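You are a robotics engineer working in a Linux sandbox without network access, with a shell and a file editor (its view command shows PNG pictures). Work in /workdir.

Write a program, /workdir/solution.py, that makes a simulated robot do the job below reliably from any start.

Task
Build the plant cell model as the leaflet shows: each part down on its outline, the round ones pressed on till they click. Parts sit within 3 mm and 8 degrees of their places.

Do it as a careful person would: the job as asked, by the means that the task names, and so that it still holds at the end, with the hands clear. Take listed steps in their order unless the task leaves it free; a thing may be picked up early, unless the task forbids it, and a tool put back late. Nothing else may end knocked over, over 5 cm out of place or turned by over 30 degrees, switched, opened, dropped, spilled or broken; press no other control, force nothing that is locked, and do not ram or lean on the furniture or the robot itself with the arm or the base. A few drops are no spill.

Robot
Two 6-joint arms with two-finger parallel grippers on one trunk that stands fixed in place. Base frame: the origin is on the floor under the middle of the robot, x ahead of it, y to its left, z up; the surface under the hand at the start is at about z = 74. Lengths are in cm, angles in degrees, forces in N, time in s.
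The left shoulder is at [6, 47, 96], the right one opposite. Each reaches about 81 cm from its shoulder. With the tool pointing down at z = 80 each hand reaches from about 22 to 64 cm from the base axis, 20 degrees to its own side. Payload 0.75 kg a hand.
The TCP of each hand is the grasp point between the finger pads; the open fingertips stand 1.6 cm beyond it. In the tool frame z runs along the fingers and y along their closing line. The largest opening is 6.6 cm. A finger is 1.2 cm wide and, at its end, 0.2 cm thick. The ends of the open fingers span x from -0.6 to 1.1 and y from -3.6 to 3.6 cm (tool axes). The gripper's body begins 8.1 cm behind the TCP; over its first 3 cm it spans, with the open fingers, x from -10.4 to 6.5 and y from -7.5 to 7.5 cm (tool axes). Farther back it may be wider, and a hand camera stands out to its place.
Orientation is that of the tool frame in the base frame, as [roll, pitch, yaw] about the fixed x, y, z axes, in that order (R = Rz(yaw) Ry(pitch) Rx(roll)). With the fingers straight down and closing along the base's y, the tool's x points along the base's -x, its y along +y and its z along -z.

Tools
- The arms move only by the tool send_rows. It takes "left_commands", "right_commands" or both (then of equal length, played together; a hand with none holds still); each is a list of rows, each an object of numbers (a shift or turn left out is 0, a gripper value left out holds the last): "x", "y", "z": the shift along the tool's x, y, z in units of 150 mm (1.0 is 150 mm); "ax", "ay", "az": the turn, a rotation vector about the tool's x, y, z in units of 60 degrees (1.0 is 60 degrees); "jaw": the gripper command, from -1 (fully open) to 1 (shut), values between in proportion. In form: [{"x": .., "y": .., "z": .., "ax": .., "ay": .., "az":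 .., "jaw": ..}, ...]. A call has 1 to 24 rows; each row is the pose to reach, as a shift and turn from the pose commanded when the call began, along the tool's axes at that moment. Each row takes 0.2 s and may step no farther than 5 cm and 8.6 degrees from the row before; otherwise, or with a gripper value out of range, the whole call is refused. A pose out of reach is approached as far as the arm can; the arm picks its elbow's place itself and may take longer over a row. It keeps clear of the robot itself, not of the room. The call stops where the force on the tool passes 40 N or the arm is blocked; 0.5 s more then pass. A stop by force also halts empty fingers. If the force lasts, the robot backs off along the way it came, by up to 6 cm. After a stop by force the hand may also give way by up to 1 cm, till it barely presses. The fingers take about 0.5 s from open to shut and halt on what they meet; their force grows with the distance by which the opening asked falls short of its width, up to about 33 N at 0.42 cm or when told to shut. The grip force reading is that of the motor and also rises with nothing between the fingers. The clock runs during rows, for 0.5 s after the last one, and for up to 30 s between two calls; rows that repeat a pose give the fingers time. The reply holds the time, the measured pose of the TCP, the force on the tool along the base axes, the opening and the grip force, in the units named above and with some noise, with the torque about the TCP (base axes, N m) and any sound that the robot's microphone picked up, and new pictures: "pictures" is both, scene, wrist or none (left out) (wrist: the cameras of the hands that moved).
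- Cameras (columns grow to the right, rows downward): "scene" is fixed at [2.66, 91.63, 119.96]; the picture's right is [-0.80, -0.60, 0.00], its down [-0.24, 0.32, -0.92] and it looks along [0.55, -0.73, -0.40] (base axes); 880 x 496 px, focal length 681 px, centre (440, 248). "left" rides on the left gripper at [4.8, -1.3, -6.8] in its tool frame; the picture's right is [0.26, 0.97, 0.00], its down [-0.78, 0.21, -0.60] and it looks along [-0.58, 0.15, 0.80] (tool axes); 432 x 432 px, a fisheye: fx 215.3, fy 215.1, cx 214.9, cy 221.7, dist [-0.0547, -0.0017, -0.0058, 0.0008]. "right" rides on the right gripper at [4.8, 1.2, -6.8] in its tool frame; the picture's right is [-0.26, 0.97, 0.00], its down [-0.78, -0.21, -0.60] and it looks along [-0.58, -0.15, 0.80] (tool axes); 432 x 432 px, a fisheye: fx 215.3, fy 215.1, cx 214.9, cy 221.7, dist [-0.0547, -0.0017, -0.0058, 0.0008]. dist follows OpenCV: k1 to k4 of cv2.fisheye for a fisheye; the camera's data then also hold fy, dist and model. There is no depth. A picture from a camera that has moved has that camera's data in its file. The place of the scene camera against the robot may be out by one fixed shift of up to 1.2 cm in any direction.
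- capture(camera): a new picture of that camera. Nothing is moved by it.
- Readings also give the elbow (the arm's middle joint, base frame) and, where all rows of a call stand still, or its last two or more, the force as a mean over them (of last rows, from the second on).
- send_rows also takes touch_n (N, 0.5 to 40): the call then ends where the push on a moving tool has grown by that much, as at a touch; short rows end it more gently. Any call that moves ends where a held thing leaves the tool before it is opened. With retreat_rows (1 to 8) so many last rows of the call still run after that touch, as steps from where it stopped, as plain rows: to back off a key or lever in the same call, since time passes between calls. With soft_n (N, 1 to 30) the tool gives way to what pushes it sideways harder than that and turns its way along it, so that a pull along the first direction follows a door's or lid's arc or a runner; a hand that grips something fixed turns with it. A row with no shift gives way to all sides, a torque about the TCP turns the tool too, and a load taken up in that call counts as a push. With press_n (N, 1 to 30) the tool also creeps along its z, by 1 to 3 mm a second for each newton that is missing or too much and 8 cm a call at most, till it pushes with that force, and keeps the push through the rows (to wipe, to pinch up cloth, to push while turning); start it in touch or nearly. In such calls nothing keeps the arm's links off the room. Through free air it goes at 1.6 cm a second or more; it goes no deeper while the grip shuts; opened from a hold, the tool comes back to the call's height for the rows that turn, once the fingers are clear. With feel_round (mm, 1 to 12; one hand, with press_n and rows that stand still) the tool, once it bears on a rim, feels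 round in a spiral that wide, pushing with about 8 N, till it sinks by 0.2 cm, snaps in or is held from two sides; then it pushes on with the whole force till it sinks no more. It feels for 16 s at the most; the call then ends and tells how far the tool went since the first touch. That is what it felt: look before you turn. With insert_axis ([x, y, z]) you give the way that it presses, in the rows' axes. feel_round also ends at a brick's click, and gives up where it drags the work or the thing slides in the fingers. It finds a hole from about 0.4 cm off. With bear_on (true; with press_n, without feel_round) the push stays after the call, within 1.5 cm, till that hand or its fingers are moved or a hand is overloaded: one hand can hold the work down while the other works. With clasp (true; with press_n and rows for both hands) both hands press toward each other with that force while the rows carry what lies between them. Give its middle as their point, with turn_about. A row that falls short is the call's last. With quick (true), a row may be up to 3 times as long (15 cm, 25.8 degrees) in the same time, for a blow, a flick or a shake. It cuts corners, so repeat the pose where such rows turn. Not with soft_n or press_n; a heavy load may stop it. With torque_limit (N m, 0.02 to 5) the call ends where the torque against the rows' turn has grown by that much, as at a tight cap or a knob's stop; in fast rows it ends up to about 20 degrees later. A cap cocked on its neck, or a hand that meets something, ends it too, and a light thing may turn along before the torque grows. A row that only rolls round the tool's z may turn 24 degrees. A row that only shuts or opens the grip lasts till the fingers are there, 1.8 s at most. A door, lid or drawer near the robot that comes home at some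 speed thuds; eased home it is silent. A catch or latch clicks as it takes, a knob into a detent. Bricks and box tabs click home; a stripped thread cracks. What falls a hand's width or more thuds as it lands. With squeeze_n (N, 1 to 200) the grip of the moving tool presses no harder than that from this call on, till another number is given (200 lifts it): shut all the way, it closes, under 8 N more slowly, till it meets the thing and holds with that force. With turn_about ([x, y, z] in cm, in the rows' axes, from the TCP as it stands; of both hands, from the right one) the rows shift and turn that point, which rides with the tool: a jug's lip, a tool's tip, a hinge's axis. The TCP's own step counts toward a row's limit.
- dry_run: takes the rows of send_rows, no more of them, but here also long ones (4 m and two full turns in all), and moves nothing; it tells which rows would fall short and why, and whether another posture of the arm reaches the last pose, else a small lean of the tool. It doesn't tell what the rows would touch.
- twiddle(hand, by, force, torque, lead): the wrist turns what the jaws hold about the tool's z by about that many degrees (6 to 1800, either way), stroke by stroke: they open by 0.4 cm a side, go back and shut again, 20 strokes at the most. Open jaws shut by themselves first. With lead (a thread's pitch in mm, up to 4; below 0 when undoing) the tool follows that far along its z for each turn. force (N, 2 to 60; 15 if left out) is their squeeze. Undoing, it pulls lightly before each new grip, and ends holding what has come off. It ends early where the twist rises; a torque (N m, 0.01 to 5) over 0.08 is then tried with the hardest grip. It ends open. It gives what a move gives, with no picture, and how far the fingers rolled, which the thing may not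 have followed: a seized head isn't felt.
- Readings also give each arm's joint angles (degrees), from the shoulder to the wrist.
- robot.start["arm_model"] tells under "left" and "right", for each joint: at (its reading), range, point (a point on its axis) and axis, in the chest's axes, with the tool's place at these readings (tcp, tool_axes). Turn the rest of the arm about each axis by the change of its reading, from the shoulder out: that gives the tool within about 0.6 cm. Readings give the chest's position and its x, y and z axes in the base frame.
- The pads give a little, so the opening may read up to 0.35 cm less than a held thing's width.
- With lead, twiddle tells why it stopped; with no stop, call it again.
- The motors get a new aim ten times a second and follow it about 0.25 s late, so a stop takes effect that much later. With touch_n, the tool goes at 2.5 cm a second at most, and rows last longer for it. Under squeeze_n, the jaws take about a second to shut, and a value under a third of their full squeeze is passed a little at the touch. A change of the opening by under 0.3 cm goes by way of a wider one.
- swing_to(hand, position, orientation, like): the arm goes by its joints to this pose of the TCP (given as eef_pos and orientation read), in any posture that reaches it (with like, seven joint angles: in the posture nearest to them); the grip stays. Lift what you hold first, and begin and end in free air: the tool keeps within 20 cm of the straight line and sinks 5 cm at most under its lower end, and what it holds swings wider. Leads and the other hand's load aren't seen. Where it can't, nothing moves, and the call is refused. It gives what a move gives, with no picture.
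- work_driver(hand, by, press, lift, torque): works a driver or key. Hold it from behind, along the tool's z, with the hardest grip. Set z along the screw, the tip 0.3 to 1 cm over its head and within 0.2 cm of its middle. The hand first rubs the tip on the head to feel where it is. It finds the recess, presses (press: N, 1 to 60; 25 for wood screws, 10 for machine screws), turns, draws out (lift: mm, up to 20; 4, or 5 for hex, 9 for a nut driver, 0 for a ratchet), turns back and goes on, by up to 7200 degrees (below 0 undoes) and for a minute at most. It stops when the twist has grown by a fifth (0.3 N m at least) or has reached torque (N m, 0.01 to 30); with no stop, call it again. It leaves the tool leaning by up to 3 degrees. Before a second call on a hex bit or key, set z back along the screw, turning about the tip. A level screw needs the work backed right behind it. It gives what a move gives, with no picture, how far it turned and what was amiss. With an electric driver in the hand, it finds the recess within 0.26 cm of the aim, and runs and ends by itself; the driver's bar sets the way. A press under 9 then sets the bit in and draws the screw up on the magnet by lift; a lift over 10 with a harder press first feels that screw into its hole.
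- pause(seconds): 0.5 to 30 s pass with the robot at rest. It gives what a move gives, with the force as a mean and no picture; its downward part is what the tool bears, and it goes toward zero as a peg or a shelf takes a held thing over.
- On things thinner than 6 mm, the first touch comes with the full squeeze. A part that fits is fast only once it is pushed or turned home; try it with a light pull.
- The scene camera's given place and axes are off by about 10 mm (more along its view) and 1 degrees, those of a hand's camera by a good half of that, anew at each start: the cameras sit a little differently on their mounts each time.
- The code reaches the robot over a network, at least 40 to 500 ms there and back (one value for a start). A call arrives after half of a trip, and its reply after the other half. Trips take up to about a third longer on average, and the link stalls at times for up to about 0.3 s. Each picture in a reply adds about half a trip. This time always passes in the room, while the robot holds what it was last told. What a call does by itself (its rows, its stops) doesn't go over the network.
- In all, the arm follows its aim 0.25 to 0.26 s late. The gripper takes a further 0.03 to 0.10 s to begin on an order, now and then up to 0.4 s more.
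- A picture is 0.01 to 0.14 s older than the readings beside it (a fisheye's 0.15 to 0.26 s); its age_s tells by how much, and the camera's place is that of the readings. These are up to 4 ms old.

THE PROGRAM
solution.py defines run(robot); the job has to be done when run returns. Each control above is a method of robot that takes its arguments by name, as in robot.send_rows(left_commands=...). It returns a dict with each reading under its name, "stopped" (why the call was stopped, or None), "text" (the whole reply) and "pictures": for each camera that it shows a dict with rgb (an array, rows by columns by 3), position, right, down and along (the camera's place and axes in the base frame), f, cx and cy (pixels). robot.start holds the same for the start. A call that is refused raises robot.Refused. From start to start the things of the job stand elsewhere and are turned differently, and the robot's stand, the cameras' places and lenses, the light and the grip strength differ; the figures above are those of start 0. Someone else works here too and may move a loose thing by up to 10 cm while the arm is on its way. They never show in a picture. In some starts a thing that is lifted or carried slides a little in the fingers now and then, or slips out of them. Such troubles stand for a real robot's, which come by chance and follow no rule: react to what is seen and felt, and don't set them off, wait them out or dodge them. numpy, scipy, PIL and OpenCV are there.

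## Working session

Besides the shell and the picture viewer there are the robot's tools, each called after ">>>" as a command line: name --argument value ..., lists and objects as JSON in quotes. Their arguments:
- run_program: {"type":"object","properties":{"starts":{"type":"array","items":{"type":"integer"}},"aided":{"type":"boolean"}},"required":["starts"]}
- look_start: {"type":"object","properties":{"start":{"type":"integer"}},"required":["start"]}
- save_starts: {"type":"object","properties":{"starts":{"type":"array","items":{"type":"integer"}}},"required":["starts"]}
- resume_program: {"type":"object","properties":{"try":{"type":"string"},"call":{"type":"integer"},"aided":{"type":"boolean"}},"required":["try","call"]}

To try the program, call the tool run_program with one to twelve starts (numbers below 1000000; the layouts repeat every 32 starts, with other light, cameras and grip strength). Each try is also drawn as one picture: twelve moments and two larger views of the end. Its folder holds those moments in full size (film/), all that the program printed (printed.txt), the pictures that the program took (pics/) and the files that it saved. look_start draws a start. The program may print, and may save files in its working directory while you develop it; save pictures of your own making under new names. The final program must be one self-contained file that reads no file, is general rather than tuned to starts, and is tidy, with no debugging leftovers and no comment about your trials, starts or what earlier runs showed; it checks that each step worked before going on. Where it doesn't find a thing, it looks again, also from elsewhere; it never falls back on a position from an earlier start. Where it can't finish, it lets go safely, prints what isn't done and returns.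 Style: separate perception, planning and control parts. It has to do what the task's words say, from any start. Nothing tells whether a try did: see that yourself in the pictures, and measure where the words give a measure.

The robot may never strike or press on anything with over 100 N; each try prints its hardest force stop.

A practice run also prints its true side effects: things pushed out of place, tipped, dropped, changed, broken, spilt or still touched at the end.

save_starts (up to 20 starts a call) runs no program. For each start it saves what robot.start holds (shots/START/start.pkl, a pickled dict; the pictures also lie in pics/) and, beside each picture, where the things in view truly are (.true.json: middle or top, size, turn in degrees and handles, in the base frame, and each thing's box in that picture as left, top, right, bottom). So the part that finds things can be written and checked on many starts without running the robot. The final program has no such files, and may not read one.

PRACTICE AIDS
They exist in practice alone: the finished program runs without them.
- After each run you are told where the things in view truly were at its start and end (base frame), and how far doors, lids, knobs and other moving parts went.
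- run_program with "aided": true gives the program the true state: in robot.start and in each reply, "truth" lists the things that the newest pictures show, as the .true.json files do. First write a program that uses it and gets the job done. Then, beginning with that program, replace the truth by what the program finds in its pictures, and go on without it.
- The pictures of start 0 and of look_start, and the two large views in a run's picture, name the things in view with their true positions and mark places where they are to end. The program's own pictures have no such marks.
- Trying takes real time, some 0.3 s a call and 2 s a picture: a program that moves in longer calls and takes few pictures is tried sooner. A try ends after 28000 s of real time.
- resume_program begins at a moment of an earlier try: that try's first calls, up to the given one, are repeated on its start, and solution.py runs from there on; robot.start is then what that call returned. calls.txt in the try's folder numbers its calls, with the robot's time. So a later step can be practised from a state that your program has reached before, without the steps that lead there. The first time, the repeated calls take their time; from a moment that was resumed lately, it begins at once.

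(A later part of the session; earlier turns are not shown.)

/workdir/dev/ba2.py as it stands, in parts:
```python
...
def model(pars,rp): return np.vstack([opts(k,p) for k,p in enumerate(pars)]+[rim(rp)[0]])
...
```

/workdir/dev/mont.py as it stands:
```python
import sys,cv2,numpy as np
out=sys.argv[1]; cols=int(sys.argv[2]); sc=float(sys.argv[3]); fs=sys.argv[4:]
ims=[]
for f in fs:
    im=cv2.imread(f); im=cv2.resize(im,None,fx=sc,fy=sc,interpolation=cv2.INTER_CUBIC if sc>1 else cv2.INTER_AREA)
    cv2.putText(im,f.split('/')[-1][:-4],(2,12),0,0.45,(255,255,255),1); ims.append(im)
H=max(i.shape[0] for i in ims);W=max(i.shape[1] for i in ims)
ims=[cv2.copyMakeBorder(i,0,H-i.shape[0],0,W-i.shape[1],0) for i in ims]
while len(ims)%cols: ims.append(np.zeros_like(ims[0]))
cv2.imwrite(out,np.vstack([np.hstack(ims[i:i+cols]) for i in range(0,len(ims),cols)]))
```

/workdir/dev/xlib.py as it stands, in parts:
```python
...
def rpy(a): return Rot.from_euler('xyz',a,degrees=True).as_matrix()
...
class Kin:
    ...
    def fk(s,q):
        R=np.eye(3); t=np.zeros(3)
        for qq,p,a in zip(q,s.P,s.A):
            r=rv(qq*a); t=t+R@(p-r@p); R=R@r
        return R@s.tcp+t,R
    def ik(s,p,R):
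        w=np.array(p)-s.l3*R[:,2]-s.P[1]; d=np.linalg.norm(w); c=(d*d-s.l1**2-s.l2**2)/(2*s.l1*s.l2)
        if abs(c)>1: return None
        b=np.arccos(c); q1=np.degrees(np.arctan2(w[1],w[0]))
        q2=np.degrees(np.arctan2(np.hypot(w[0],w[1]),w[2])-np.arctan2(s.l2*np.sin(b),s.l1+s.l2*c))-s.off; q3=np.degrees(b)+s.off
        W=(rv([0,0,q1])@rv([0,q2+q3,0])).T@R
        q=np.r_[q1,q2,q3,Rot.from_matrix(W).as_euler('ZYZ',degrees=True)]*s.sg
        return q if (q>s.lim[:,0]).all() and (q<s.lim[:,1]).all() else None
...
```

```bash
cd /workdir
cut -c1-150 runs/005_start11/printed.txt | sed -n '2,36p'
```

```text
park r dp [ 0.04  0.13 -0.61] dq [ 0.17  1.32 -0.02  0.05  0.13  0.16] F [8.5, 5.3, 3.3] None t 1.9 2.0
cal l dp [-0.1   0.43 -0.63] dq [-0.16  0.25  0.82 -0.1   0.24  0.19] F [-8.7, 12.6, -2.5] None t 3.3 1.5
cal l dp [-0.13 -0.02 -0.87] dq [ 0.2   1.73 -0.41 -0.04  0.57  0.09] F [6.3, -8.5, -0.4] None t 5.6 2.3
cal l dp [-0.16  0.   -0.43] dq [ 0.5   1.14 -0.35 -1.01  0.71  1.12] F [6.5, -6.9, -0.5] None t 7.0 1.2
cal l dp [-0.11  0.44 -0.49] dq [-0.16  0.15  0.83  0.   -0.28  0.01] F [-5.8, 10.1, 0.4] None t 9.2 2.1
cal l dp [-0.43  0.34 -0.65] dq [ 0.24  0.13  1.1  -0.13 -0.32 -0.13] F [-10.0, 13.4, 1.6] None t 11.0 1.9
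cal l dp [-0.26  0.17 -0.63] dq [ 0.19  0.38  0.6  -0.14 -0.36 -0.38] F [1.3, -3.1, 3.5] None t 13.0 2.1
cal l dp [-0.34  0.32 -1.11] dq [ 0.05  0.79  0.8   0.03 -0.27 -0.07] F [-10.0, 11.2, -0.6] None t 16.8 3.3
cal l dp [-0.17  0.63 -2.24] dq [-0.24  2.65 -0.05 -0.08  0.09  0.22] F [11.8, -13.6, -4.3] None t 18.8 2.2
cal l dp [-0.41  0.35 -0.88] dq [ 0.08  0.38  0.69  0.13  0.33 -0.3 ] F [-8.6, 11.2, 2.0] None t 21.8 2.8
cal l dp [-0.2   0.7  -1.17] dq [-0.26  0.24  1.09  0.26  0.57 -0.29] F [-10.7, 15.3, 2.8] None t 22.9 1.1
cal l dp [-0.07  0.49 -2.72] dq [-0.11  2.76  0.15  0.04 -0.44 -0.03] F [5.6, -17.9, -5.9] None t 24.9 2.0
cal l dp [-0.51  0.53 -3.04] dq [ 0.16  2.64  0.61  0.08 -0.05  0.34] F [5.5, -11.3, -5.0] None t 28.4 3.5
cal l dp [-0.63  0.45 -2.99] dq [ 0.17  2.92  0.46 -0.56  0.09 -0.07] F [0.0, 0.1, -7.6] None t 30.0 1.5
cal l dp [-0.37  0.04 -2.55] dq [ 0.25  2.85 -0.22 -0.5   0.17  0.35] F [18.3, -6.4, -2.3] None t 31.2 1.3
cal l dp [-0.28  0.57 -2.09] dq [-0.13  2.8  -0.5   0.11  0.59 -0.11] F [8.5, -14.4, -4.6] None t 33.2 1.6
back0+1 l dp [-0.47  0.54 -2.14] dq [ 0.04  2.56  0.07  0.23 -0.03 -0.2 ] F [7.3, -12.7, -4.5] None t 34.8 1.4
back0-1 l dp [-0.26  0.68 -2.04] dq [-0.22  2.45  0.06  0.11  0.09 -0.1 ] F [6.0, -7.8, -5.3] None t 36.4 1.4
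back1+1 l dp [-0.36  0.7  -2.25] dq [-0.09  2.73  0.01 -0.    0.16 -0.01] F [5.9, -8.1, -6.9] None t 37.9 1.6
back1-1 l dp [-0.07  0.22 -0.4 ] dq [-0.07  0.32  0.3   0.   -0.12  0.01] F [-2.2, 3.8, 3.3] None t 39.5 1.6
back2+1 l dp [-0.28  0.51 -0.69] dq [-0.05  0.38  0.85  0.   -0.13  0.13] F [-6.6, 12.4, 2.0] None t 41.0 1.5
back2-1 l dp [-0.02  0.07 -0.42] dq [-0.07  0.6  -0.16  0.12  0.07  0.05] F [2.2, -4.2, 3.0] None t 42.6 1.5
back3+1 l dp [-0.13  0.1  -0.51] dq [-0.06  0.6   0.02  0.35 -0.03 -0.16] F [0.5, -1.6, 4.0] None t 44.1 1.5
back3-1 l dp [ 0.02  0.28 -0.57] dq [-0.08  0.61  0.15 -0.35 -0.06 -0.01] F [-1.7, 4.2, 1.5] None t 45.7 1.7
back4+1 l dp [-0.15  0.35 -0.59] dq [-0.03  0.61  0.19 -0.12  0.3   0.1 ] F [-1.0, 1.0, 2.7] None t 47.2 1.3
back4-1 l dp [-0.08  0.11 -0.58] dq [-0.03  0.65  0.09  0.12 -0.24 -0.11] F [-0.9, 1.4, 1.7] None t 48.8 1.4
back5+1 l dp [-0.13  0.18 -0.65] dq [-0.03  0.69  0.17  0.12 -0.16  0.29] F [-1.9, 2.9, 2.0] None t 50.3 1.3
back5-1 l dp [-0.15  0.21 -0.66] dq [-0.03  0.7   0.18  0.11 -0.08 -0.21] F [-1.8, 2.3, 1.4] None t 51.9 1.2
pause l dp [-0.16  0.23 -0.68] dq [-0.03  0.74  0.14  0.11  0.01 -0.21] F [-1.1, 1.2, 1.3] None t 54.6 1.7
pause l dp [-0.16  0.26 -0.69] dq [-0.05  0.71  0.22  0.11 -0.04 -0.23] F [-0.9, 1.4, 0.3] None t 57.2 2.1
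dither l dp [-0.15  0.43 -1.11] dq [-0.08  1.39 -0.08 -0.12  0.39 -0.04] F [3.7, -5.4, 0.5] None t 60.4 2.6
dither l dp [-0.34  0.54 -1.27] dq [ 0.04  1.29  0.46 -0.12  0.04 -0.11] F [-4.8, 5.7, -1.4] None t 63.7 3.1
dither l dp [-0.36  0.55 -1.26] dq [ 0.05  1.31  0.41 -0.12  0.18  0.09] F [2.5, -3.7, -0.9] None t 67.2 2.8
dither l dp [-0.27  0.32 -1.17] dq [ 0.07  1.32  0.18  0.   -0.1   0.05] F [0.6, 1.7, -1.6] None t 70.5 3.1
up l dp [-0.18  0.21 -2.48] dq [ 0.05  2.46  0.87 -0.   -0.33 -0.07] F [0.6, -0.6, -6.6] None t 72.3 1.7
```

```bash
cd /workdir; ls runs/005_start11/pics | grep png | tr '\n' ' '; python3 dev/mont.py v/a.png 5 0.8 $(for s in 0 2 4 5 6 7 8 9 10 12; do echo shots/$s/pics/000_left.png shots/$s/pics/000_right.png; done)
```

```text
000_left.png 000_right.png 000_scene.png 003_left.png 006_left.png 008_left.png 010_left.png 013_left.png 015_left.png 018_left.png 020_left.png 022_left.png 025_left.png 027_left.png 030_left.png 032_left.png 034_left.png 036_left.png 039_left.png 041_left.png 043_left.png 045_left.png 048_left.png 050_left.png 052_left.png 054_left.png 057_left.png 059_left.png 061_left.png 063_left.png 069_left.png 071_left.png 074_left.png 076_left.png 081_right.png 084_right.png 086_right.png 088_right.png 091_right.png 093_right.png 096_right.png 098_right.png 100_right.png 103_right.png 105_right.png 108_right.png 110_right.png 112_right.png 114_right.png 
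```

View /workdir/v/a.png

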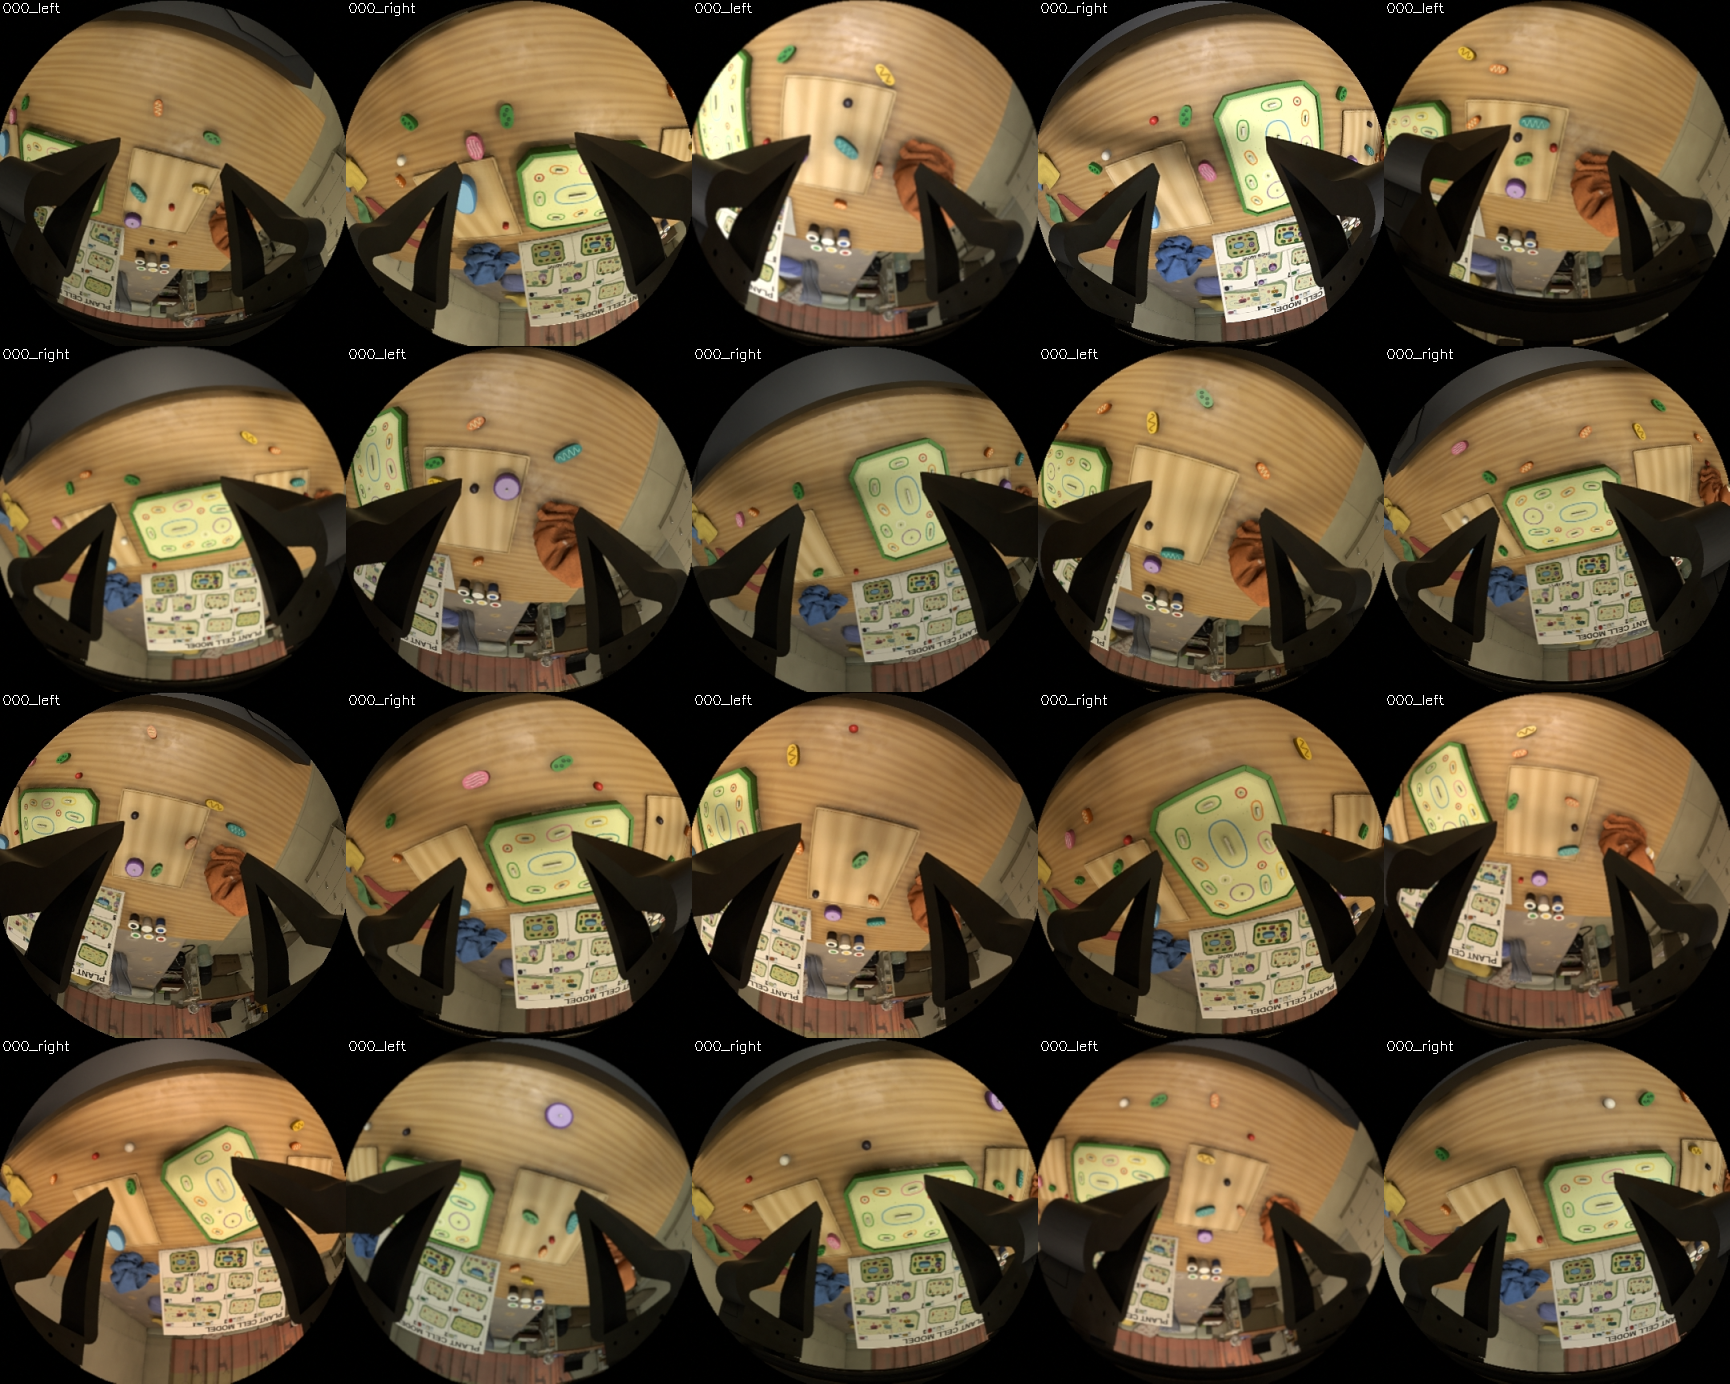

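```bash
mkdir -p /workdir/src; cd /workdir/src; cat > 00_head.py <<'E'
"""Builds the plant cell model. Lengths are in cm, angles in degrees, forces in N."""
import itertools
from dataclasses import dataclass, field

import cv2
import numpy as np
from scipy.ndimage import gaussian_filter1d
from scipy.optimize import least_squares, linear_sum_assignment
from scipy.spatial.transform import Rotation


E
cat > 20_geom.py <<'E'
# ======================================================================
# Geometry
# ======================================================================

def turn(vector):
    """Rotation matrix of a rotation vector in degrees."""
    return cv2.Rodrigues(np.radians(np.asarray(vector, float)))[0]


def turn_of(matrix):
    """Rotation vector, in degrees, of a rotation matrix."""
    return Rotation.from_matrix(matrix[:3, :3]).as_rotvec(degrees=True)


def frame(place=(0, 0, 0), axes=None):
    pose = np.eye(4)
    pose[:3, 3] = place
    if axes is not None:
        pose[:3, :3] = axes
    return pose


def level_frame(x, y, z, yaw):
    return frame((x, y, z), turn((0, 0, yaw)))


def twist(step):
    """Pose of six numbers: a shift and a rotation vector."""
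    return frame(step[:3], turn(step[3:]))


def twist_of(pose):
    return np.r_[pose[:3, 3], turn_of(pose)]


def inverse(pose):
    return frame(-pose[:3, 3] @ pose[:3, :3], pose[:3, :3].T)


def carry(pose, points):
    return np.asarray(points, float) @ pose[:3, :3].T + pose[:3, 3]


def shifted(pose, shift):
    return frame(pose[:3, 3] + shift, pose[:3, :3])


def unit(vectors):
    return vectors / (np.linalg.norm(vectors, axis=-1, keepdims=True) + 1e-12)


def wrap(angle, period=360.0):
    return (angle + period / 2) % period - period / 2


def bearing(vector):
    return float(np.degrees(np.arctan2(vector[1], vector[0])))


def yaw_of(pose):
    return bearing(pose[:2, 0])


def lean_of(pose):
    return float(np.degrees(np.arccos(np.clip(pose[2, 2], -1, 1))))


def heading_vector(heading):
    return np.array([np.cos(np.radians(heading)), np.sin(np.radians(heading)), 0.0])


def tool_axes(heading, tilt=0.0):
    """Fingers down, camera looking toward heading; a tilt points the fingers that way too."""
    return turn((0, 0, heading)) @ turn((0, -tilt, 0)) @ np.diag([-1.0, 1.0, -1.0])


def oval(half_length, half_width, power, count):
    """Evenly spaced points and unit tangents of a superellipse, counter-clockwise."""
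    angle = np.linspace(0, 2 * np.pi, 720, endpoint=False)
    c, s = np.cos(angle), np.sin(angle)
    radius = (abs(c) ** power + abs(s) ** power) ** (-1 / power)
    points = np.c_[half_length * radius * c, half_width * radius * s, 0 * c]
    along = np.r_[0, np.cumsum(np.linalg.norm(np.diff(points, axis=0), axis=1))]
    index = np.searchsorted(along, np.linspace(0, along[-1], count, endpoint=False))
    return points[index], unit(points[(index + 1) % 720] - points[index - 1])


def octagon(half_length, half_width, corner):
    a, b, c = half_length, half_width, corner
    return np.array([[a, b - c], [a - c, b], [c - a, b], [-a, b - c],
                     [-a, c - b], [c - a, -b], [a - c, -b], [a, c - b]])


E
cat > 10_kit.py <<'E'
# ======================================================================
# The kit, as the leaflet shows it
# ======================================================================

@dataclass(frozen=True)
class Kind:
    name: str
    length: float
    width: float
    height: float
    ink: tuple

    @property
    def round(self):
        return self.length == self.width

    @property
    def power(self):
        return 2.0 if self.round else 2.55


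STARCH = Kind("starch grain", 2.2, 2.2, 2.0, (225, 222, 195))
VESICLE = Kind("vesicle", 1.6, 1.6, 1.8, (175, 55, 40))
YELLOW = Kind("yellow reticulum", 4.4, 1.9, 1.8, (220, 185, 55))
TEAL = Kind("teal reticulum", 5.7, 2.2, 1.9, (45, 120, 110))
GOLGI = Kind("golgi body", 4.7, 2.7, 1.9, (210, 115, 130))
MITO = Kind("mitochondrion", 3.3, 1.7, 1.8, (215, 125, 45))
CHLORO = Kind("chloroplast", 4.0, 2.1, 1.8, (70, 135, 50))
NUCLEUS = Kind("nucleus", 5.0, 5.0, 2.3, (110, 65, 125))
NUCLEOLUS = Kind("nucleolus", 1.8, 1.8, 1.7, (30, 25, 35))
VACUOLE = Kind("vacuole", 9.6, 5.2, 2.6, (85, 140, 180))
KINDS = (STARCH, VESICLE, YELLOW, TEAL, GOLGI, MITO, CHLORO, NUCLEUS, NUCLEOLUS, VACUOLE)


@dataclass(frozen=True)
class Slot:
    """A part's place in the frame of the cell base's floor."""
    step: int
    kind: Kind
    x: float
    y: float
    yaw: float = 0.0
    z: float = 0.0

    @property
    def pose(self):
        return level_frame(self.x, self.y, self.z, self.yaw)


SLOTS = (
    Slot(2, STARCH, -3.6, 3.6), Slot(2, VESICLE, -3.4, -4.2), Slot(2, VESICLE, 11.0, -5.5),
    Slot(3, YELLOW, -6.6, -7.7), Slot(3, TEAL, -8.8, -3.6, -8),
    Slot(4, GOLGI, 0.8, -6.6, 10),
    Slot(5, MITO, -10.0, 7.2, 30), Slot(5, MITO, 1.8, 6.4, 20), Slot(5, MITO, 7.2, -6.8, -12),
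    Slot(6, CHLORO, -4.2, 7.5, 8), Slot(6, CHLORO, 7.8, 6.6, -15), Slot(6, CHLORO, 11.3, 0.0, 90),
    Slot(7, NUCLEUS, -8.6, 1.8),
    Slot(8, NUCLEOLUS, -8.6, 1.8, z=NUCLEUS.height),
    Slot(9, VACUOLE, 3.2, 0.0),
)

BASE_HALF = (15.0, 11.0)
BASE_CORNER = 3.05
RIM_WIDTH = 0.91
RIM_HEIGHT = 0.59
FLOOR_HEIGHT = 2.1
FLOOR_COLOUR = np.array([212.0, 210.0, 145.0])
TABLE_Z = 74.0


E
cat > 30_view.py <<'E'
# ======================================================================
# Perception: pictures
# ======================================================================

class Lens:
    """A hand camera's fisheye, between camera axes and pixels."""

    def __init__(self, picture):
        self.focal = np.array([picture["f"], picture.get("fy", picture["f"])])
        self.centre = np.array([picture["cx"], picture["cy"]])
        self.dist = np.asarray(picture["dist"], float)
        self.height, self.width = picture["rgb"].shape[:2]
        columns, rows = np.meshgrid(np.arange(self.width), np.arange(self.height))
        self.all_rays = self.rays(np.stack([columns, rows], -1)).astype(np.float32)
        self.field = np.hypot(columns - self.width / 2, rows - self.height / 2) < self.width / 2 - 7

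    def _stretch(self, angle):
        square, k = angle * angle, self.dist
        return 1 + square * (k[0] + square * (k[1] + square * (k[2] + square * k[3])))

    def pixels(self, points):
        across = np.hypot(points[..., 0], points[..., 1]) + 1e-12
        angle = np.minimum(np.arctan2(across, points[..., 2]), 1.7)
        return points[..., :2] * (angle * self._stretch(angle) / across)[..., None] * self.focal + self.centre

    def rays(self, pixels):
        flat = (np.asarray(pixels, float) - self.centre) / self.focal
        radius = np.linalg.norm(flat, axis=-1) + 1e-12
        angle = radius
        for _ in range(8):
            angle = np.minimum(radius / self._stretch(angle), 1.7)
        return np.concatenate([flat * (np.sin(angle) / radius)[..., None], np.cos(angle)[..., None]], -1)


class View:
    """One picture with the best known pose of its camera."""

    def __init__(self, rgb, lens, pose, clear=None):
        self.rgb = rgb.astype(np.float32)
        self.log = np.log(self.rgb + 8)
        self.lens = lens
        self.pose = pose
        self.clear = lens.field if clear is None else clear & lens.field

    def pixels(self, points):
        return self.lens.pixels(carry(inverse(self.pose), points))

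    def on_plane(self, pixels, height):
        rays = self.lens.rays(pixels) @ self.pose[:3, :3].T
        return self.pose[:3, 3] + rays * ((height - self.pose[2, 3]) / np.minimum(rays[..., 2], -1e-3))[..., None]

    def is_clear(self, pixels):
        index = np.round(pixels).astype(int)
        return self.clear[np.clip(index[..., 1], 0, self.lens.height - 1),
                          np.clip(index[..., 0], 0, self.lens.width - 1)]

    def from_above(self, middle, half, height, scale):
        """The square round middle on a level plane (columns along x, rows along y), and where it is seen."""
        steps = np.arange(-round(half * scale), round(half * scale) + 1) / scale
        x, y = np.meshgrid(middle[0] + steps, middle[1] + steps)
        pixels = self.pixels(np.stack([x, y, np.full_like(x, height)], -1))
        return sample(self.rgb, pixels), self.is_clear(pixels)


def sample(image, pixels):
    pixels = pixels.astype(np.float32)
    return cv2.remap(image, pixels[..., 0], pixels[..., 1], cv2.INTER_LINEAR, borderMode=cv2.BORDER_REPLICATE)


def profiles(image, pixels, normals, offsets):
    """Picture values along each normal, averaged over three parallel lines."""
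    lines = pixels[:, None] + offsets[None, :, None] * normals[:, None]
    sideways = np.c_[-normals[:, 1], normals[:, 0]][:, None]
    return sum(sample(image, lines + k * sideways) for k in (-1, 0, 1)) / 3


def peak_near(response, index):
    """Sub-sample place of the maximum of each row next to index."""
    rows = np.arange(len(index))
    index = np.clip(index, 3, response.shape[1] - 4)
    index = index - 2 + np.argmax(np.stack([response[rows, index + k] for k in range(-2, 3)], 1), 1)
    before, here, after = (response[rows, index + k] for k in (-1, 0, 1))
    return index + np.clip(0.5 * (before - after) / np.minimum(before - 2 * here + after, -1e-9), -1, 1)


def edge_normals(lens, pose, points, tangents):
    """Pixels of a model's edge points and the edges' normals in the picture."""
    pixels = lens.pixels(carry(pose, points))
    along = unit(lens.pixels(carry(pose, points + 0.01 * tangents)) - pixels)
    return pixels, np.c_[-along[:, 1], along[:, 0]]


def edge_gradients(lens, pose, points, normals):
    """Pixels of model points, and how they move along their normals with a twist of the model."""
    seen = carry(pose, points)
    pixels = lens.pixels(seen)
    slope = np.stack([((lens.pixels(seen + 1e-3 * axis) - pixels) * normals).sum(1) * 1e3
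                      for axis in pose[:3, :3].T], 1)
    return pixels, np.c_[slope, np.radians(np.cross(points, slope))]


def fit_edges(lens, pose, points, normals, found, scale, guess, spread, weights=1.0):
    """Robustly fits a model's pose in the camera to found edge pixels, held to a guess within a spread."""
    prior = np.diag(1 / np.square(spread))
    information, misses = prior, np.zeros(0)
    for _ in range(4 if len(points) else 0):
        pixels, jacobian = edge_gradients(lens, pose, points, normals)
        misses = ((found - pixels) * normals).sum(1)
        trust = weights / (1 + np.square(misses / scale)) ** 2 / scale ** 2
        information = jacobian.T @ (jacobian * trust[:, None]) + prior
        pull = jacobian.T @ (trust * misses) + prior @ twist_of(inverse(pose) @ guess)
        pose = pose @ twist(np.linalg.solve(information, pull))
    return pose, misses, information


E
cat > 32_base.py <<'E'
# ======================================================================
# Perception: the cell base
# ======================================================================

@dataclass
class BaseFit:
    pose: np.ndarray
    outline_hits: int
    outline_share: float
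    rim_hits: int
    rim_share: float
    information: np.ndarray

    @property
    def good(self):
        return self.rim_hits >= 25 and self.rim_share > 0.45 and self.rim_hits + self.outline_hits >= 60


class BaseTracker:
    """Finds the cell base's pose in a camera from its printed outlines and its rim."""

    OUTER, INNER_TOP, INNER_FOOT = range(3)

    def __init__(self):
        points, tangents, inks, owners = [], [], [], []
        for number, slot in enumerate(SLOTS):
            if slot.z == 0:
                kind = slot.kind
                ring, along = oval(kind.length / 2 + 0.018, kind.width / 2 + 0.02, kind.power,
                                   int(6 * (kind.length + kind.width)))
                points.append(carry(slot.pose, ring))
                tangents.append(along @ slot.pose[:3, :3].T)
                inks += [self._ink_filter(kind.ink)] * len(ring)
                owners += [number] * len(ring)
        self.outline, self.outline_tangents = np.vstack(points), np.vstack(tangents)
        self.inks, self.owners = np.array(inks, np.float32), np.array(owners)
        self.outer = octagon(*BASE_HALF, BASE_CORNER)
        self.inner = octagon(BASE_HALF[0] - RIM_WIDTH, BASE_HALF[1] - RIM_WIDTH, BASE_CORNER - 0.586 * RIM_WIDTH)
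        rim = []
        for edge, (corners, z) in enumerate([(self.outer, RIM_HEIGHT), (self.inner, RIM_HEIGHT), (self.inner, 0)]):
            for a, b in zip(corners, np.roll(corners, -1, 0)):
                count = int(np.linalg.norm(b - a) * 1.5)
                rim += [[*(a + (b - a) * k / (count + 1)), z, *unit(b - a), 0, edge] for k in range(1, count + 1)]
        rim = np.array(rim)
        self.rim, self.rim_tangents, self.rim_edges = rim[:, :3], rim[:, 3:6], rim[:, 6]
        self.rim_outward = np.cross(self.rim_tangents, (0, 0, 1))

    @staticmethod
    def _ink_filter(ink):
        contrast = np.log(np.array(ink) + 8) - np.log(FLOOR_COLOUR + 8)
        weights = contrast - 0.84 * contrast.mean()
        return weights / (weights @ contrast)

    def _outline_edges(self, view, pose, reach, covered):
        eye = inverse(pose)[:3, 3]
        sharp = eye[2] / np.square(self.outline - eye).sum(1) * view.lens.focal[0] > 4.5
        pixels, normals = edge_normals(view.lens, pose, self.outline, self.outline_tangents)
        use = sharp & ~np.isin(self.owners, covered) & view.is_clear(pixels)
        if not use.any():
            return self.outline[use], normals[use], pixels[use], 0
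        pixels, normals, side = pixels[use], normals[use], 9
        offsets = np.arange(-reach - 5, reach + 5.1, 0.5)
        values = profiles(view.log, pixels, normals, offsets)
        ink = gaussian_filter1d(np.einsum("nsc,nc->ns", values, self.inks[use]), 1.5, axis=1)
        rise, fall = (ink[:, side:-side] - other for other in (ink[:, :-2 * side], ink[:, 2 * side:]))
        index, rows = np.minimum(rise, fall).argmax(1), np.arange(len(pixels))
        flanks = np.minimum(values[rows, index], values[rows, index + 2 * side])
        seen = (np.minimum(rise, fall)[rows, index] > 0.2) & (flanks[:, 1] > np.log(60))
        found = pixels + (offsets[side] + 0.5 * peak_near(rise + fall, index))[:, None] * normals
        return self.outline[use][seen], normals[seen], found[seen], len(pixels)

    def _rim_edges(self, view, pose, reach):
        eye = inverse(pose)[:3, 3]
        within = ((eye - self.rim) * self.rim_outward).sum(1) < 0
        pixels, normals = edge_normals(view.lens, pose, self.rim, self.rim_tangents)
        outward = view.lens.pixels(carry(pose, self.rim + 0.01 * self.rim_outward)) - pixels
        normals *= np.sign((outward * normals).sum(1))[:, None]
        use = np.where(self.rim_edges == self.INNER_TOP, ~within, within) & view.is_clear(pixels)
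        if not use.any():
            return self.rim[use], normals[use], pixels[use], 0
        pixels, normals, side = pixels[use], normals[use], 7
        outer = (self.rim_edges[use] == self.OUTER)[:, None]
        offsets = np.arange(-reach - 5, reach + 5.1, 0.5)
        values = profiles(view.rgb, pixels, normals, offsets)
        step = gaussian_filter1d(np.where(outer, values[..., 0] - 0.8 * values[..., 1], -values[..., 0]), 2, 1, 1)
        before, after = np.roll(values, side, 1), np.roll(values, -side, 1)
        green, other = np.where(outer[..., None], before, after), np.where(outer[..., None], after, before)
        warmth = other[..., 0] / (other[..., 1] + 1)
        fits = ((green[..., 1] > 1.05 * green[..., 0]) & (green[..., 1] > 1.25 * green[..., 2]) & (other[..., 0] > 60)
                & np.where(outer, warmth > 1.12, (abs(warmth - 1) < 0.13) & (other[..., 0] > 1.5 * green[..., 0])))
        index = (step * fits)[:, side:-side].argmax(1) + side
        seen = (step * fits)[np.arange(len(index)), index] > 1.5
        found = pixels + (offsets[0] + 0.5 * peak_near(step, index))[:, None] * normals
        return self.rim[use][seen], normals[seen], found[seen], len(pixels)

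    def fit(self, view, guess, covered=(), rough=False):
        """Refines a guess of the base's pose in the camera; covered lists the slots that hold their parts."""
        pose = guess
        for reach in (30, 20, 12, 7, 4, 3) if rough else (10, 6, 4, 3):
            rim = self._rim_edges(view, pose, reach)
            lines = self._outline_edges(view, pose, min(reach, 7), list(covered))
            weights = np.r_[np.full(len(rim[0]), 0.5), np.full(len(lines[0]), float(reach <= 7))]
            points, normals, found = (np.vstack(pair) for pair in zip(rim[:3], lines[:3]))
            pose, misses, information = fit_edges(view.lens, pose, points, normals, found, reach / 3.5, guess,
                                                  (2, 2, 1, 4, 4, 8), weights)
        rim_hits, line_hits = (int((abs(part) < 1.0).sum()) for part in np.split(misses, [len(rim[0])]))
        return BaseFit(pose, line_hits, line_hits / max(lines[3], 1), rim_hits, rim_hits / max(rim[3], 1), information)

    def search(self, view, middle, floor_z):
        """Rough level poses of the base within 32 cm of middle, from its pale floor in a green rim."""
        scale, half = 2.0, 52.0
        top, seen = view.from_above(middle, half, floor_z, scale)
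        red, green, blue = np.moveaxis(top + 1, -1, 0)
        pale = seen & (abs(red / green - 1) < 0.12) & (blue / green > 0.5) & (blue / green < 0.8) & (green > 90)
        rim = seen & (green > 1.2 * red) & (green > 1.3 * blue)
        other = seen & ~pale & ~rim
        best = (-np.inf,)
        for yaw in range(0, 180, 5):
            masks = []
            for corners in (self.inner, self.outer * 1.03, self.outer * 1.15):
                masks.append(np.zeros((85, 85), np.float32))
                polygon = corners @ turn((0, 0, yaw))[:2, :2].T * scale + 42
                cv2.fillConvexPoly(masks[-1], np.round(polygon * 16).astype(np.int32), 1.0, shift=4)
            floor, wall, outside = masks[0], masks[1] - masks[0], masks[2] - masks[1]
            score = sum(cv2.matchTemplate(mask.astype(np.float32), gain, cv2.TM_CCORR) for mask, gain in
                        ((pale, floor - wall - 2 * outside), (rim, 3 * wall), (other, -0.5 * floor - wall)))
            _, value, _, place = cv2.minMaxLoc(score)
            best = max(best, (value, yaw, place))
        x, y = np.asarray(middle[:2]) + (np.array(best[2]) + 42) / scale - half
        return [level_frame(x, y, floor_z, best[1] + flip) for flip in (0, 180)]


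E
cd /workdir; cat > dev/load.py <<'E'
import glob,pickle,time,json,os,sys
for _f in sorted(glob.glob('/workdir/src/*.py')): exec(compile(open(_f).read(),_f,'exec'))
np.set_printoptions(precision=2,suppress=True,linewidth=200)
def cam_pose(p):
    u,_,vt=np.linalg.svd(np.array([p['right'],p['down'],p['along']],float).T); return frame(p['position'],u@vt)
_L={}
def mkview(p):
    k=(p['f'],p['cx'],p['cy'])
    if k not in _L: _L[k]=Lens(p)
    return View(p['rgb'],_L[k],cam_pose(p))
def save(n,im): cv2.imwrite('/workdir/v/'+n+'.png',np.ascontiguousarray(np.clip(im,0,255).astype(np.uint8)[...,::-1]))
def grid(ims,cols):
    ims=list(ims)
    while len(ims)%cols: ims.append(np.zeros_like(ims[0]))
    return np.vstack([np.hstack(ims[i:i+cols]) for i in range(0,len(ims),cols)])
def big(rgb,s=2): return cv2.resize(np.clip(rgb,0,255).astype(np.uint8),None,fx=s,fy=s,interpolation=cv2.INTER_CUBIC)
def dots(im,uv,s=2,col=(0,0,255),r=1):
    for u in np.reshape(uv,(-1,2)):
        if np.isfinite(u).all() and abs(u).max()<2000: cv2.circle(im,tuple(np.int32(((u+.5)*s-.5)*16)),int(r*16),col,-1,cv2.LINE_AA,4)
E
cd dev; cat > t1.py <<'E'
from load import *
tr=BaseTracker(); out={}
for st in (11,3,35):
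    L=pickle.load(open(f'../runs/005_start{st}/log.pkl','rb')); B=[t for t in L[0][2]['truth'] if t['name']=='cell base'][0]
    TB=level_frame(*B['centre'][:2],76.1,B['yaw']); rec=[]
    for tag,a,r in L:
        if a and a[0]=='capture':
            h=a[1]['camera']; v=mkview(r['pictures'][h]); t=time.time()
            f=tr.fit(v,inverse(v.pose)@TB,rough=True); C=TB@inverse(f.pose)
            if tag=='cal' and st==11 or not f.good:
                t1=time.time()-t; g=tr.search(v,v.pose[:2,3],76.1)[0]
                print(st,tag,h,f.good,f.outline_hits,round(f.outline_share,2),f.rim_hits,round(f.rim_share,2),C[:3,3]-v.pose[:3,3],turn_of(C[:3,:3]@v.pose[:3,:3].T),round(t1,2),g[:2,3],yaw_of(g).__round__(),round(time.time()-t,2))
            rec.append(dict(tag=tag,h=h,read=v.pose,true=C,good=f.good,r={k:x for k,x in r.items() if k not in('pictures','truth')}))
    out[st]=(L[0][2],TB,rec)
pickle.dump(out,open('cal.pkl','wb'))
E
python3 t1.py
```

```text
11 cal left True 428 0.86 222 0.82 [ 0.4  -0.15 -0.33] [-1.49  1.19  4.16] 0.08 [39.43 -0.71] 85 0.18
11 cal left True 71 0.78 152 0.73 [ 0.74 -0.73 -0.08] [-1.93  1.84  3.96] 0.05 [38.11 -0.92] 85 0.14
11 cal left True 0 0.0 127 0.61 [ 0.99 -0.88  0.2 ] [-2.31  2.01  3.81] 0.04 [36.73  2.59] 80 0.13
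11 cal left True 241 0.78 165 0.71 [ 0.43 -0.44 -0.4 ] [-1.59  1.14  4.31] 0.06 [39.19 -1.23] 85 0.16
11 cal left True 375 0.75 140 0.71 [ 0.4   0.55 -0.3 ] [-1.95  1.59  3.2 ] 0.09 [40.   -0.62] 85 0.2
11 cal left True 298 0.85 103 0.76 [-0.63  0.77 -0.36] [-1.99  1.26  3.63] 0.09 [41.   -0.66] 90 0.19
11 cal left True 391 0.81 197 0.72 [-0.48 -0.77 -0.72] [-1.68  0.53  4.15] 0.11 [39.56  0.08] 85 0.23
11 cal left True 269 1.0 100 0.88 [-0.99  0.15 -0.47] [-2.05  0.52  4.73] 0.08 [40.36 -0.3 ] 85 0.2
11 cal left True 365 0.96 120 0.88 [ 0.77 -0.49 -0.07] [-1.91  2.    3.23] 0.09 [39.51  0.65] 85 0.21
11 cal left True 144 1.0 91 0.97 [ 0.67 -0.22  0.3 ] [-1.78  2.79  3.45] 0.07 [35.36 -3.4 ] 175 0.18
11 cal left True 200 0.65 163 0.69 [ 0.79  0.13 -0.04] [-2.46  2.22  3.36] 0.08 [40.83 -2.65] 90 0.19
11 cal left True 447 0.83 211 0.78 [-0.65 -0.09 -0.93] [-2.98  1.14  3.71] 0.11 [41.15 -0.05] 85 0.22
11 cal left True 219 0.76 201 0.83 [-0.13 -1.11 -0.46] [-0.85 -0.35  2.62] 0.09 [38.26  0.06] 90 0.2
11 cal left True 18 0.55 119 0.57 [ 0.17 -1.25 -0.33] [-0.94  0.27  3.11] 0.07 [37.94  1.77] 90 0.19
11 cal left True 264 0.74 152 0.64 [ 0.63 -0.5  -0.55] [-1.42  1.27  4.23] 0.1 [39.49 -1.44] 90 0.21
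11 cal right True 380 0.79 231 0.85 [ 0.07  0.09 -0.89] [ 0.47 -2.74 -1.03] 0.1 [38.18 -1.21] 90 0.21
11 cal right True 55 0.75 153 0.74 [ 0.56  0.96 -0.7 ] [ 0.52 -1.84  1.32] 0.06 [38.76 -2.05] 90 0.16
11 cal right True 0 0.0 142 0.68 [ 0.72  1.11 -0.54] [ 0.52 -1.88  2.31] 0.03 [40.41 -4.37] 85 0.12
11 cal right True 206 0.79 192 0.83 [ 0.05  0.29 -0.98] [ 1.04 -2.51  0.56] 0.08 [39.47 -1.79] 90 0.2
11 cal right True 393 0.77 132 0.63 [-0.45  0.3  -1.11] [ 0.32 -3.25  1.25] 0.06 [39.5 -1.8] 90 0.15
11 cal right True 314 0.94 120 0.82 [-0.59  0.69 -0.94] [-0.47 -2.97  1.08] 0.04 [39.04 -2.58] 90 0.14
11 cal right True 387 0.81 224 0.82 [-0.06  0.83 -0.85] [-0.29 -2.2   0.25] 0.07 [39.24 -1.62] 90 0.18
11 cal right True 263 1.0 100 0.88 [-0.31  0.88 -0.78] [-0.62 -2.41 -0.02] 0.07 [38.68 -1.85] 90 0.18
11 cal right True 388 0.98 124 0.91 [ 0.03  0.79 -0.93] [ 0.55 -2.39  1.23] 0.08 [39.27 -0.63] 90 0.19
11 cal right True 176 0.97 89 0.94 [-0.16  0.74 -0.73] [ 0.17 -1.54  0.81] 0.06 [36.09  2.9 ] 0 0.17
11 cal right True 201 0.8 173 0.73 [ 0.02  0.58 -0.98] [ 1.83 -2.33  1.64] 0.07 [39.67 -3.74] 90 0.18
11 cal right True 445 0.83 212 0.78 [-0.4   1.2  -0.62] [ 0.49 -2.    0.23] 0.1 [39.05 -2.12] 90 0.22
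11 cal right True 169 0.77 201 0.83 [-0.01  1.1  -0.92] [-1.74 -2.86  1.74] 0.07 [38.92  8.84] 170 0.19
11 cal right True 11 0.48 122 0.59 [-0.    1.63 -1.03] [-2.09 -1.56  1.04] 0.06 [39.14 -1.86] 90 0.16
11 cal right True 223 0.76 158 0.67 [ 0.17  0.38 -1.11] [ 0.77 -2.23  0.93] 0.05 [39.8  -1.59] 90 0.13
```

```bash
cd /workdir/dev; cat > t2.py <<'E'
from load import *
from xlib import Kin,rpy,q6
D=pickle.load(open('cal.pkl','rb'))
def gravity(K,q):
    # moment per joint of unit masses at wrist and at mid hand
    R=np.eye(3);t=np.zeros(3);P=[];A=[]
    for qq,p,a in zip(q,K.P,K.A):
        P.append(R@p+t);A.append(R@a); r=turn(qq*a); t=t+R@(p-r@p); R=R@r
    tcp=R@K.tcp+t; com=tcp-10*R[:,2]
    return np.array([np.cross(com-p,[0,0,-1])@a for p,a in zip(P,A)])/np.array([1,50,30,10,10,10])
for st,(s0,TB,rec) in D.items():
  for h in('left','right'):
    K=Kin(s0,h); rr=[r for r in rec if r['h']==h]
    Ms=[inverse(frame(r['r'][h+'_eef_pos'],rpy(r['r'][h+'_orientation'])))@r['read'] for r in rr]
    M=frame(np.mean([m[:3,3] for m in Ms],0),Rotation.from_matrix([m[:3,:3] for m in Ms]).mean().as_matrix())
    if st==11: print('mount',twist_of(M),np.std([twist_of(inverse(M)@m) for m in Ms],0))
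    for r in rr:
        T=r['read']@inverse(M); r['q']=K.ik(T[:3,3],T[:3,:3]); r['g']=gravity(K,r['q'])
    cal=[r for r in rr if r['tag']=='cal']
    def pred(x,r): return twist(x[18:24])@frame(*K.fk(r['q']+x[:6]+x[6:12]*r['g']))@M@twist(x[12:18])
    def err(x,r):
        P=pred(x,r); return np.r_[r['true'][:3,3]-P[:3,3],turn_of(r['true'][:3,:3]@P[:3,:3].T)]
    for name,sp in (('off',[3]*6+[1e-3]*6+[.5]*3+[.6]*3+[.05,.05,.3,1e-3,1e-3,.3]),('off+g',[3]*6+[1]*6+[.5]*3+[.6]*3+[.05,.05,.3,1e-3,1e-3,.3]),('all',[3]*6+[1]*6+[.5]*3+[.6]*3+[1,1,1,1,1,1])):
        x=least_squares(lambda x:np.r_[np.concatenate([err(x,r)/[.05,.05,.05,.2,.2,.2] for r in cal]),x/sp],np.zeros(24)).x
        E=np.array([err(x,r) for r in cal]); print(st,h,name,'rms',E.std(0),*([] if name=='off' else ['off',x[:6],'g',x[6:12],'mnt',x[12:18],'w',x[18:]]))
    if h=='left' and st!=35:
        for r in rr[14:]: print('   ',r['tag'],err(x,r))
E
python3 t2.py
```

```text
mount [  4.71  -1.28  -6.79 -31.16 -23.95  72.37] [0.04 0.04 0.03 0.06 0.04 0.05]
11 left off rms [0.09 0.16 0.1  0.3  0.31 0.49]
11 left off+g rms [0.08 0.15 0.1  0.2  0.27 0.48] off [ 0.01 -1.14 -0.85  1.97  0.07  2.37] g [-0.    0.77  0.17  0.82  1.04  0.  ] mnt [ 0.42  0.03  1.41  0.45  0.23 -0.01] w [-0.    0.16  0.03 -0.    0.    0.55]
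11 left all rms [0.07 0.15 0.07 0.17 0.28 0.47] off [ 0.33 -1.55 -1.1   1.62  0.38  2.62] g [-0.    0.78 -0.02  0.12  1.21  0.  ] mnt [0.41 0.04 1.42 0.39 0.3  0.03] w [-0.87  0.6  -0.19  0.19  0.61  0.74]
    cal [ 0.15  0.1  -0.   -0.08  0.32  0.19]
    back0+1 [-0.18 -0.1  -0.01  0.01  0.15  0.07]
    back0-1 [ 0.2   0.15 -0.04  0.03  0.17  0.58]
    back1+1 [-0.01  0.04 -0.1   0.14  0.15  0.19]
    back1-1 [ 0.   -0.    0.08 -0.16 -0.03  0.18]
    back2+1 [-0.08  0.09 -0.1   0.14  0.25  0.22]
    back2-1 [ 0.06 -0.13  0.06 -0.21 -0.08  0.18]
    back3+1 [-0.04 -0.01 -0.04 -0.07  0.16  0.27]
    back3-1 [-0.    0.02 -0.05  0.05  0.04  0.11]
    back4+1 [-0.07  0.07 -0.01  0.29  0.28  0.17]
    back4-1 [ 0.01 -0.06 -0.07 -0.26 -0.12  0.18]
    back5+1 [-0.02  0.03 -0.04  0.02  0.1   0.23]
    back5-1 [ 0.01  0.02 -0.04  0.01  0.08  0.03]
    dither [-0.01  0.01 -0.02  0.05  0.12  0.2 ]
    dither [-0.02 -0.   -0.04  0.07  0.12  0.19]
    dither [-0.02 -0.   -0.03  0.06  0.11  0.2 ]
    dither [-0.02  0.02 -0.03  0.02  0.11  0.21]
mount [  4.79   1.3   -6.78 -25.72 -33.36 100.78] [0.07 0.07 0.07 0.06 0.06 0.08]
11 right off rms [0.11 0.29 0.09 0.3  0.36 0.63]
11 right off+g rms [0.11 0.26 0.08 0.27 0.37 0.61] off [ 1.42 -1.63 -0.91 -2.47 -0.63  1.44] g [-0.    1.33  0.43  0.33  1.25  0.01] mnt [-0.24 -0.78  1.25 -0.21  0.3   0.33] w [-0.01  0.05 -0.   -0.   -0.   -0.21]
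11 right all rms [0.11 0.26 0.08 0.27 0.37 0.61] off [ 1.12 -1.61 -0.82 -2.42 -0.7   1.38] g [-0.    1.35  0.43  0.44  1.24  0.01] mnt [-0.25 -0.78  1.25 -0.2   0.31  0.34] w [-0.11  0.11  0.04  0.03 -0.08  0.05]
3 left off rms [0.04 0.03 0.04 0.1  0.09 0.06]
3 left off+g rms [0.04 0.02 0.04 0.1  0.09 0.06] off [-0.04  0.24 -0.51  1.5  -0.7  -1.05] g [-0.   -0.04  0.06  0.01 -0.08  0.  ] mnt [ 0.25  0.13  0.47  0.36 -0.39 -0.28] w [-0.03 -0.1   0.06  0.   -0.    0.64]
3 left all rms [0.04 0.02 0.04 0.08 0.08 0.06] off [-0.23 -0.2  -0.42  1.5  -0.73 -1.15] g [ 0.   -0.02  0.05 -0.29 -0.13  0.  ] mnt [ 0.26  0.14  0.47  0.34 -0.41 -0.29] w [-0.61  0.34 -0.16  0.31  0.27  0.56]
    cal [-0.    0.02  0.02  0.01  0.04  0.01]
    back0+1 [-0.01 -0.01  0.01  0.01  0.02  0.02]
    back0-1 [-0.    0.01  0.04  0.    0.05  0.04]
    back1+1 [-0.   -0.04  0.    0.05  0.07  0.04]
    back1-1 [-0.   -0.01  0.01 -0.01  0.04  0.02]
    back2+1 [-0.01 -0.01  0.02 -0.01  0.05  0.03]
    back2-1 [ 0.01 -0.02  0.02 -0.02  0.03  0.04]
    back3+1 [ 0.01  0.    0.02 -0.03  0.04  0.03]
    back3-1 [-0.   -0.    0.02 -0.02  0.03  0.03]
    back4+1 [-0.    0.   -0.01 -0.    0.01  0.03]
    back4-1 [ 0.01 -0.01  0.02 -0.02  0.03  0.02]
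    back5+1 [-0.02 -0.02  0.02 -0.02  0.03  0.02]
    back5-1 [-0.01 -0.    0.02 -0.02  0.03  0.02]
    dither [-0.03  0.01  0.   -0.    0.02  0.05]
    dither [-0.01  0.    0.03 -0.02  0.04  0.03]
    dither [-0.   -0.    0.01 -0.01  0.03  0.04]
    dither [ 0.01  0.01  0.04 -0.01  0.04  0.05]
3 right off rms [0.05 0.09 0.2  0.16 0.08 0.09]
3 right off+g rms [0.05 0.07 0.2  0.16 0.08 0.11] off [ 0.08 -0.45 -0.22  1.38 -1.48 -2.99] g [ 0.    0.09  0.65 -0.69 -0.31  0.01] mnt [ 0.04 -0.03  0.02  0.03  0.14 -0.05] w [ 0.01 -0.15  0.15  0.    0.   -0.22]
3 right all rms [0.04 0.08 0.1  0.17 0.23 0.05] off [-0.39  0.88 -0.32  0.84 -1.37 -2.7 ] g [-0.    0.12  0.57  0.33 -0.06  0.01] mnt [ 0.06 -0.06  0.08  0.04  0.01 -0.14] w [ 0.28  2.    1.28  1.4  -0.46  0.42]
35 left off rms [0.04 0.07 0.11 0.14 0.09 0.13]
35 left off+g rms [0.04 0.07 0.11 0.13 0.12 0.13] off [-0.08 -0.06 -0.11  1.62 -0.69 -0.35] g [ 0.    0.25 -0.29 -0.35  0.3   0.  ] mnt [-0.44  0.82 -0.15 -0.18  0.67  0.58] w [-0.03 -0.07  0.05 -0.    0.    0.54]
35 left all rms [0.04 0.07 0.06 0.15 0.16 0.12] off [-0.74  0.58 -0.02  1.43 -0.74 -0.36] g [ 0.    0.29 -0.28  0.27  0.32  0.  ] mnt [-0.44  0.81 -0.12 -0.16  0.7   0.61] w [ 0.   -1.22  0.62 -0.68 -0.33 -0.05]
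35 right off rms [0.14 0.23 0.44 0.34 0.17 0.17]
35 right off+g rms [0.13 0.19 0.44 0.32 0.24 0.23] off [ 0.01 -0.13 -0.72  1.6  -1.97 -3.2 ] g [ 0.   -0.04  1.51 -2.07 -0.42 -0.  ] mnt [-0.04  0.25 -1.   -0.06  0.13 -0.06] w [ 0.02 -0.18  0.65  0.    0.   -0.12]
35 right all rms [0.12 0.21 0.23 0.37 0.56 0.14] off [-1.57  3.67 -1.    0.62 -2.05 -2.76] g [ 0.   -0.18  1.76  1.19 -0.09 -0.  ] mnt [-0.01  0.16 -0.86  0.   -0.1  -0.21] w [ 1.28  5.2   3.66  3.43 -1.67  1.65]
```

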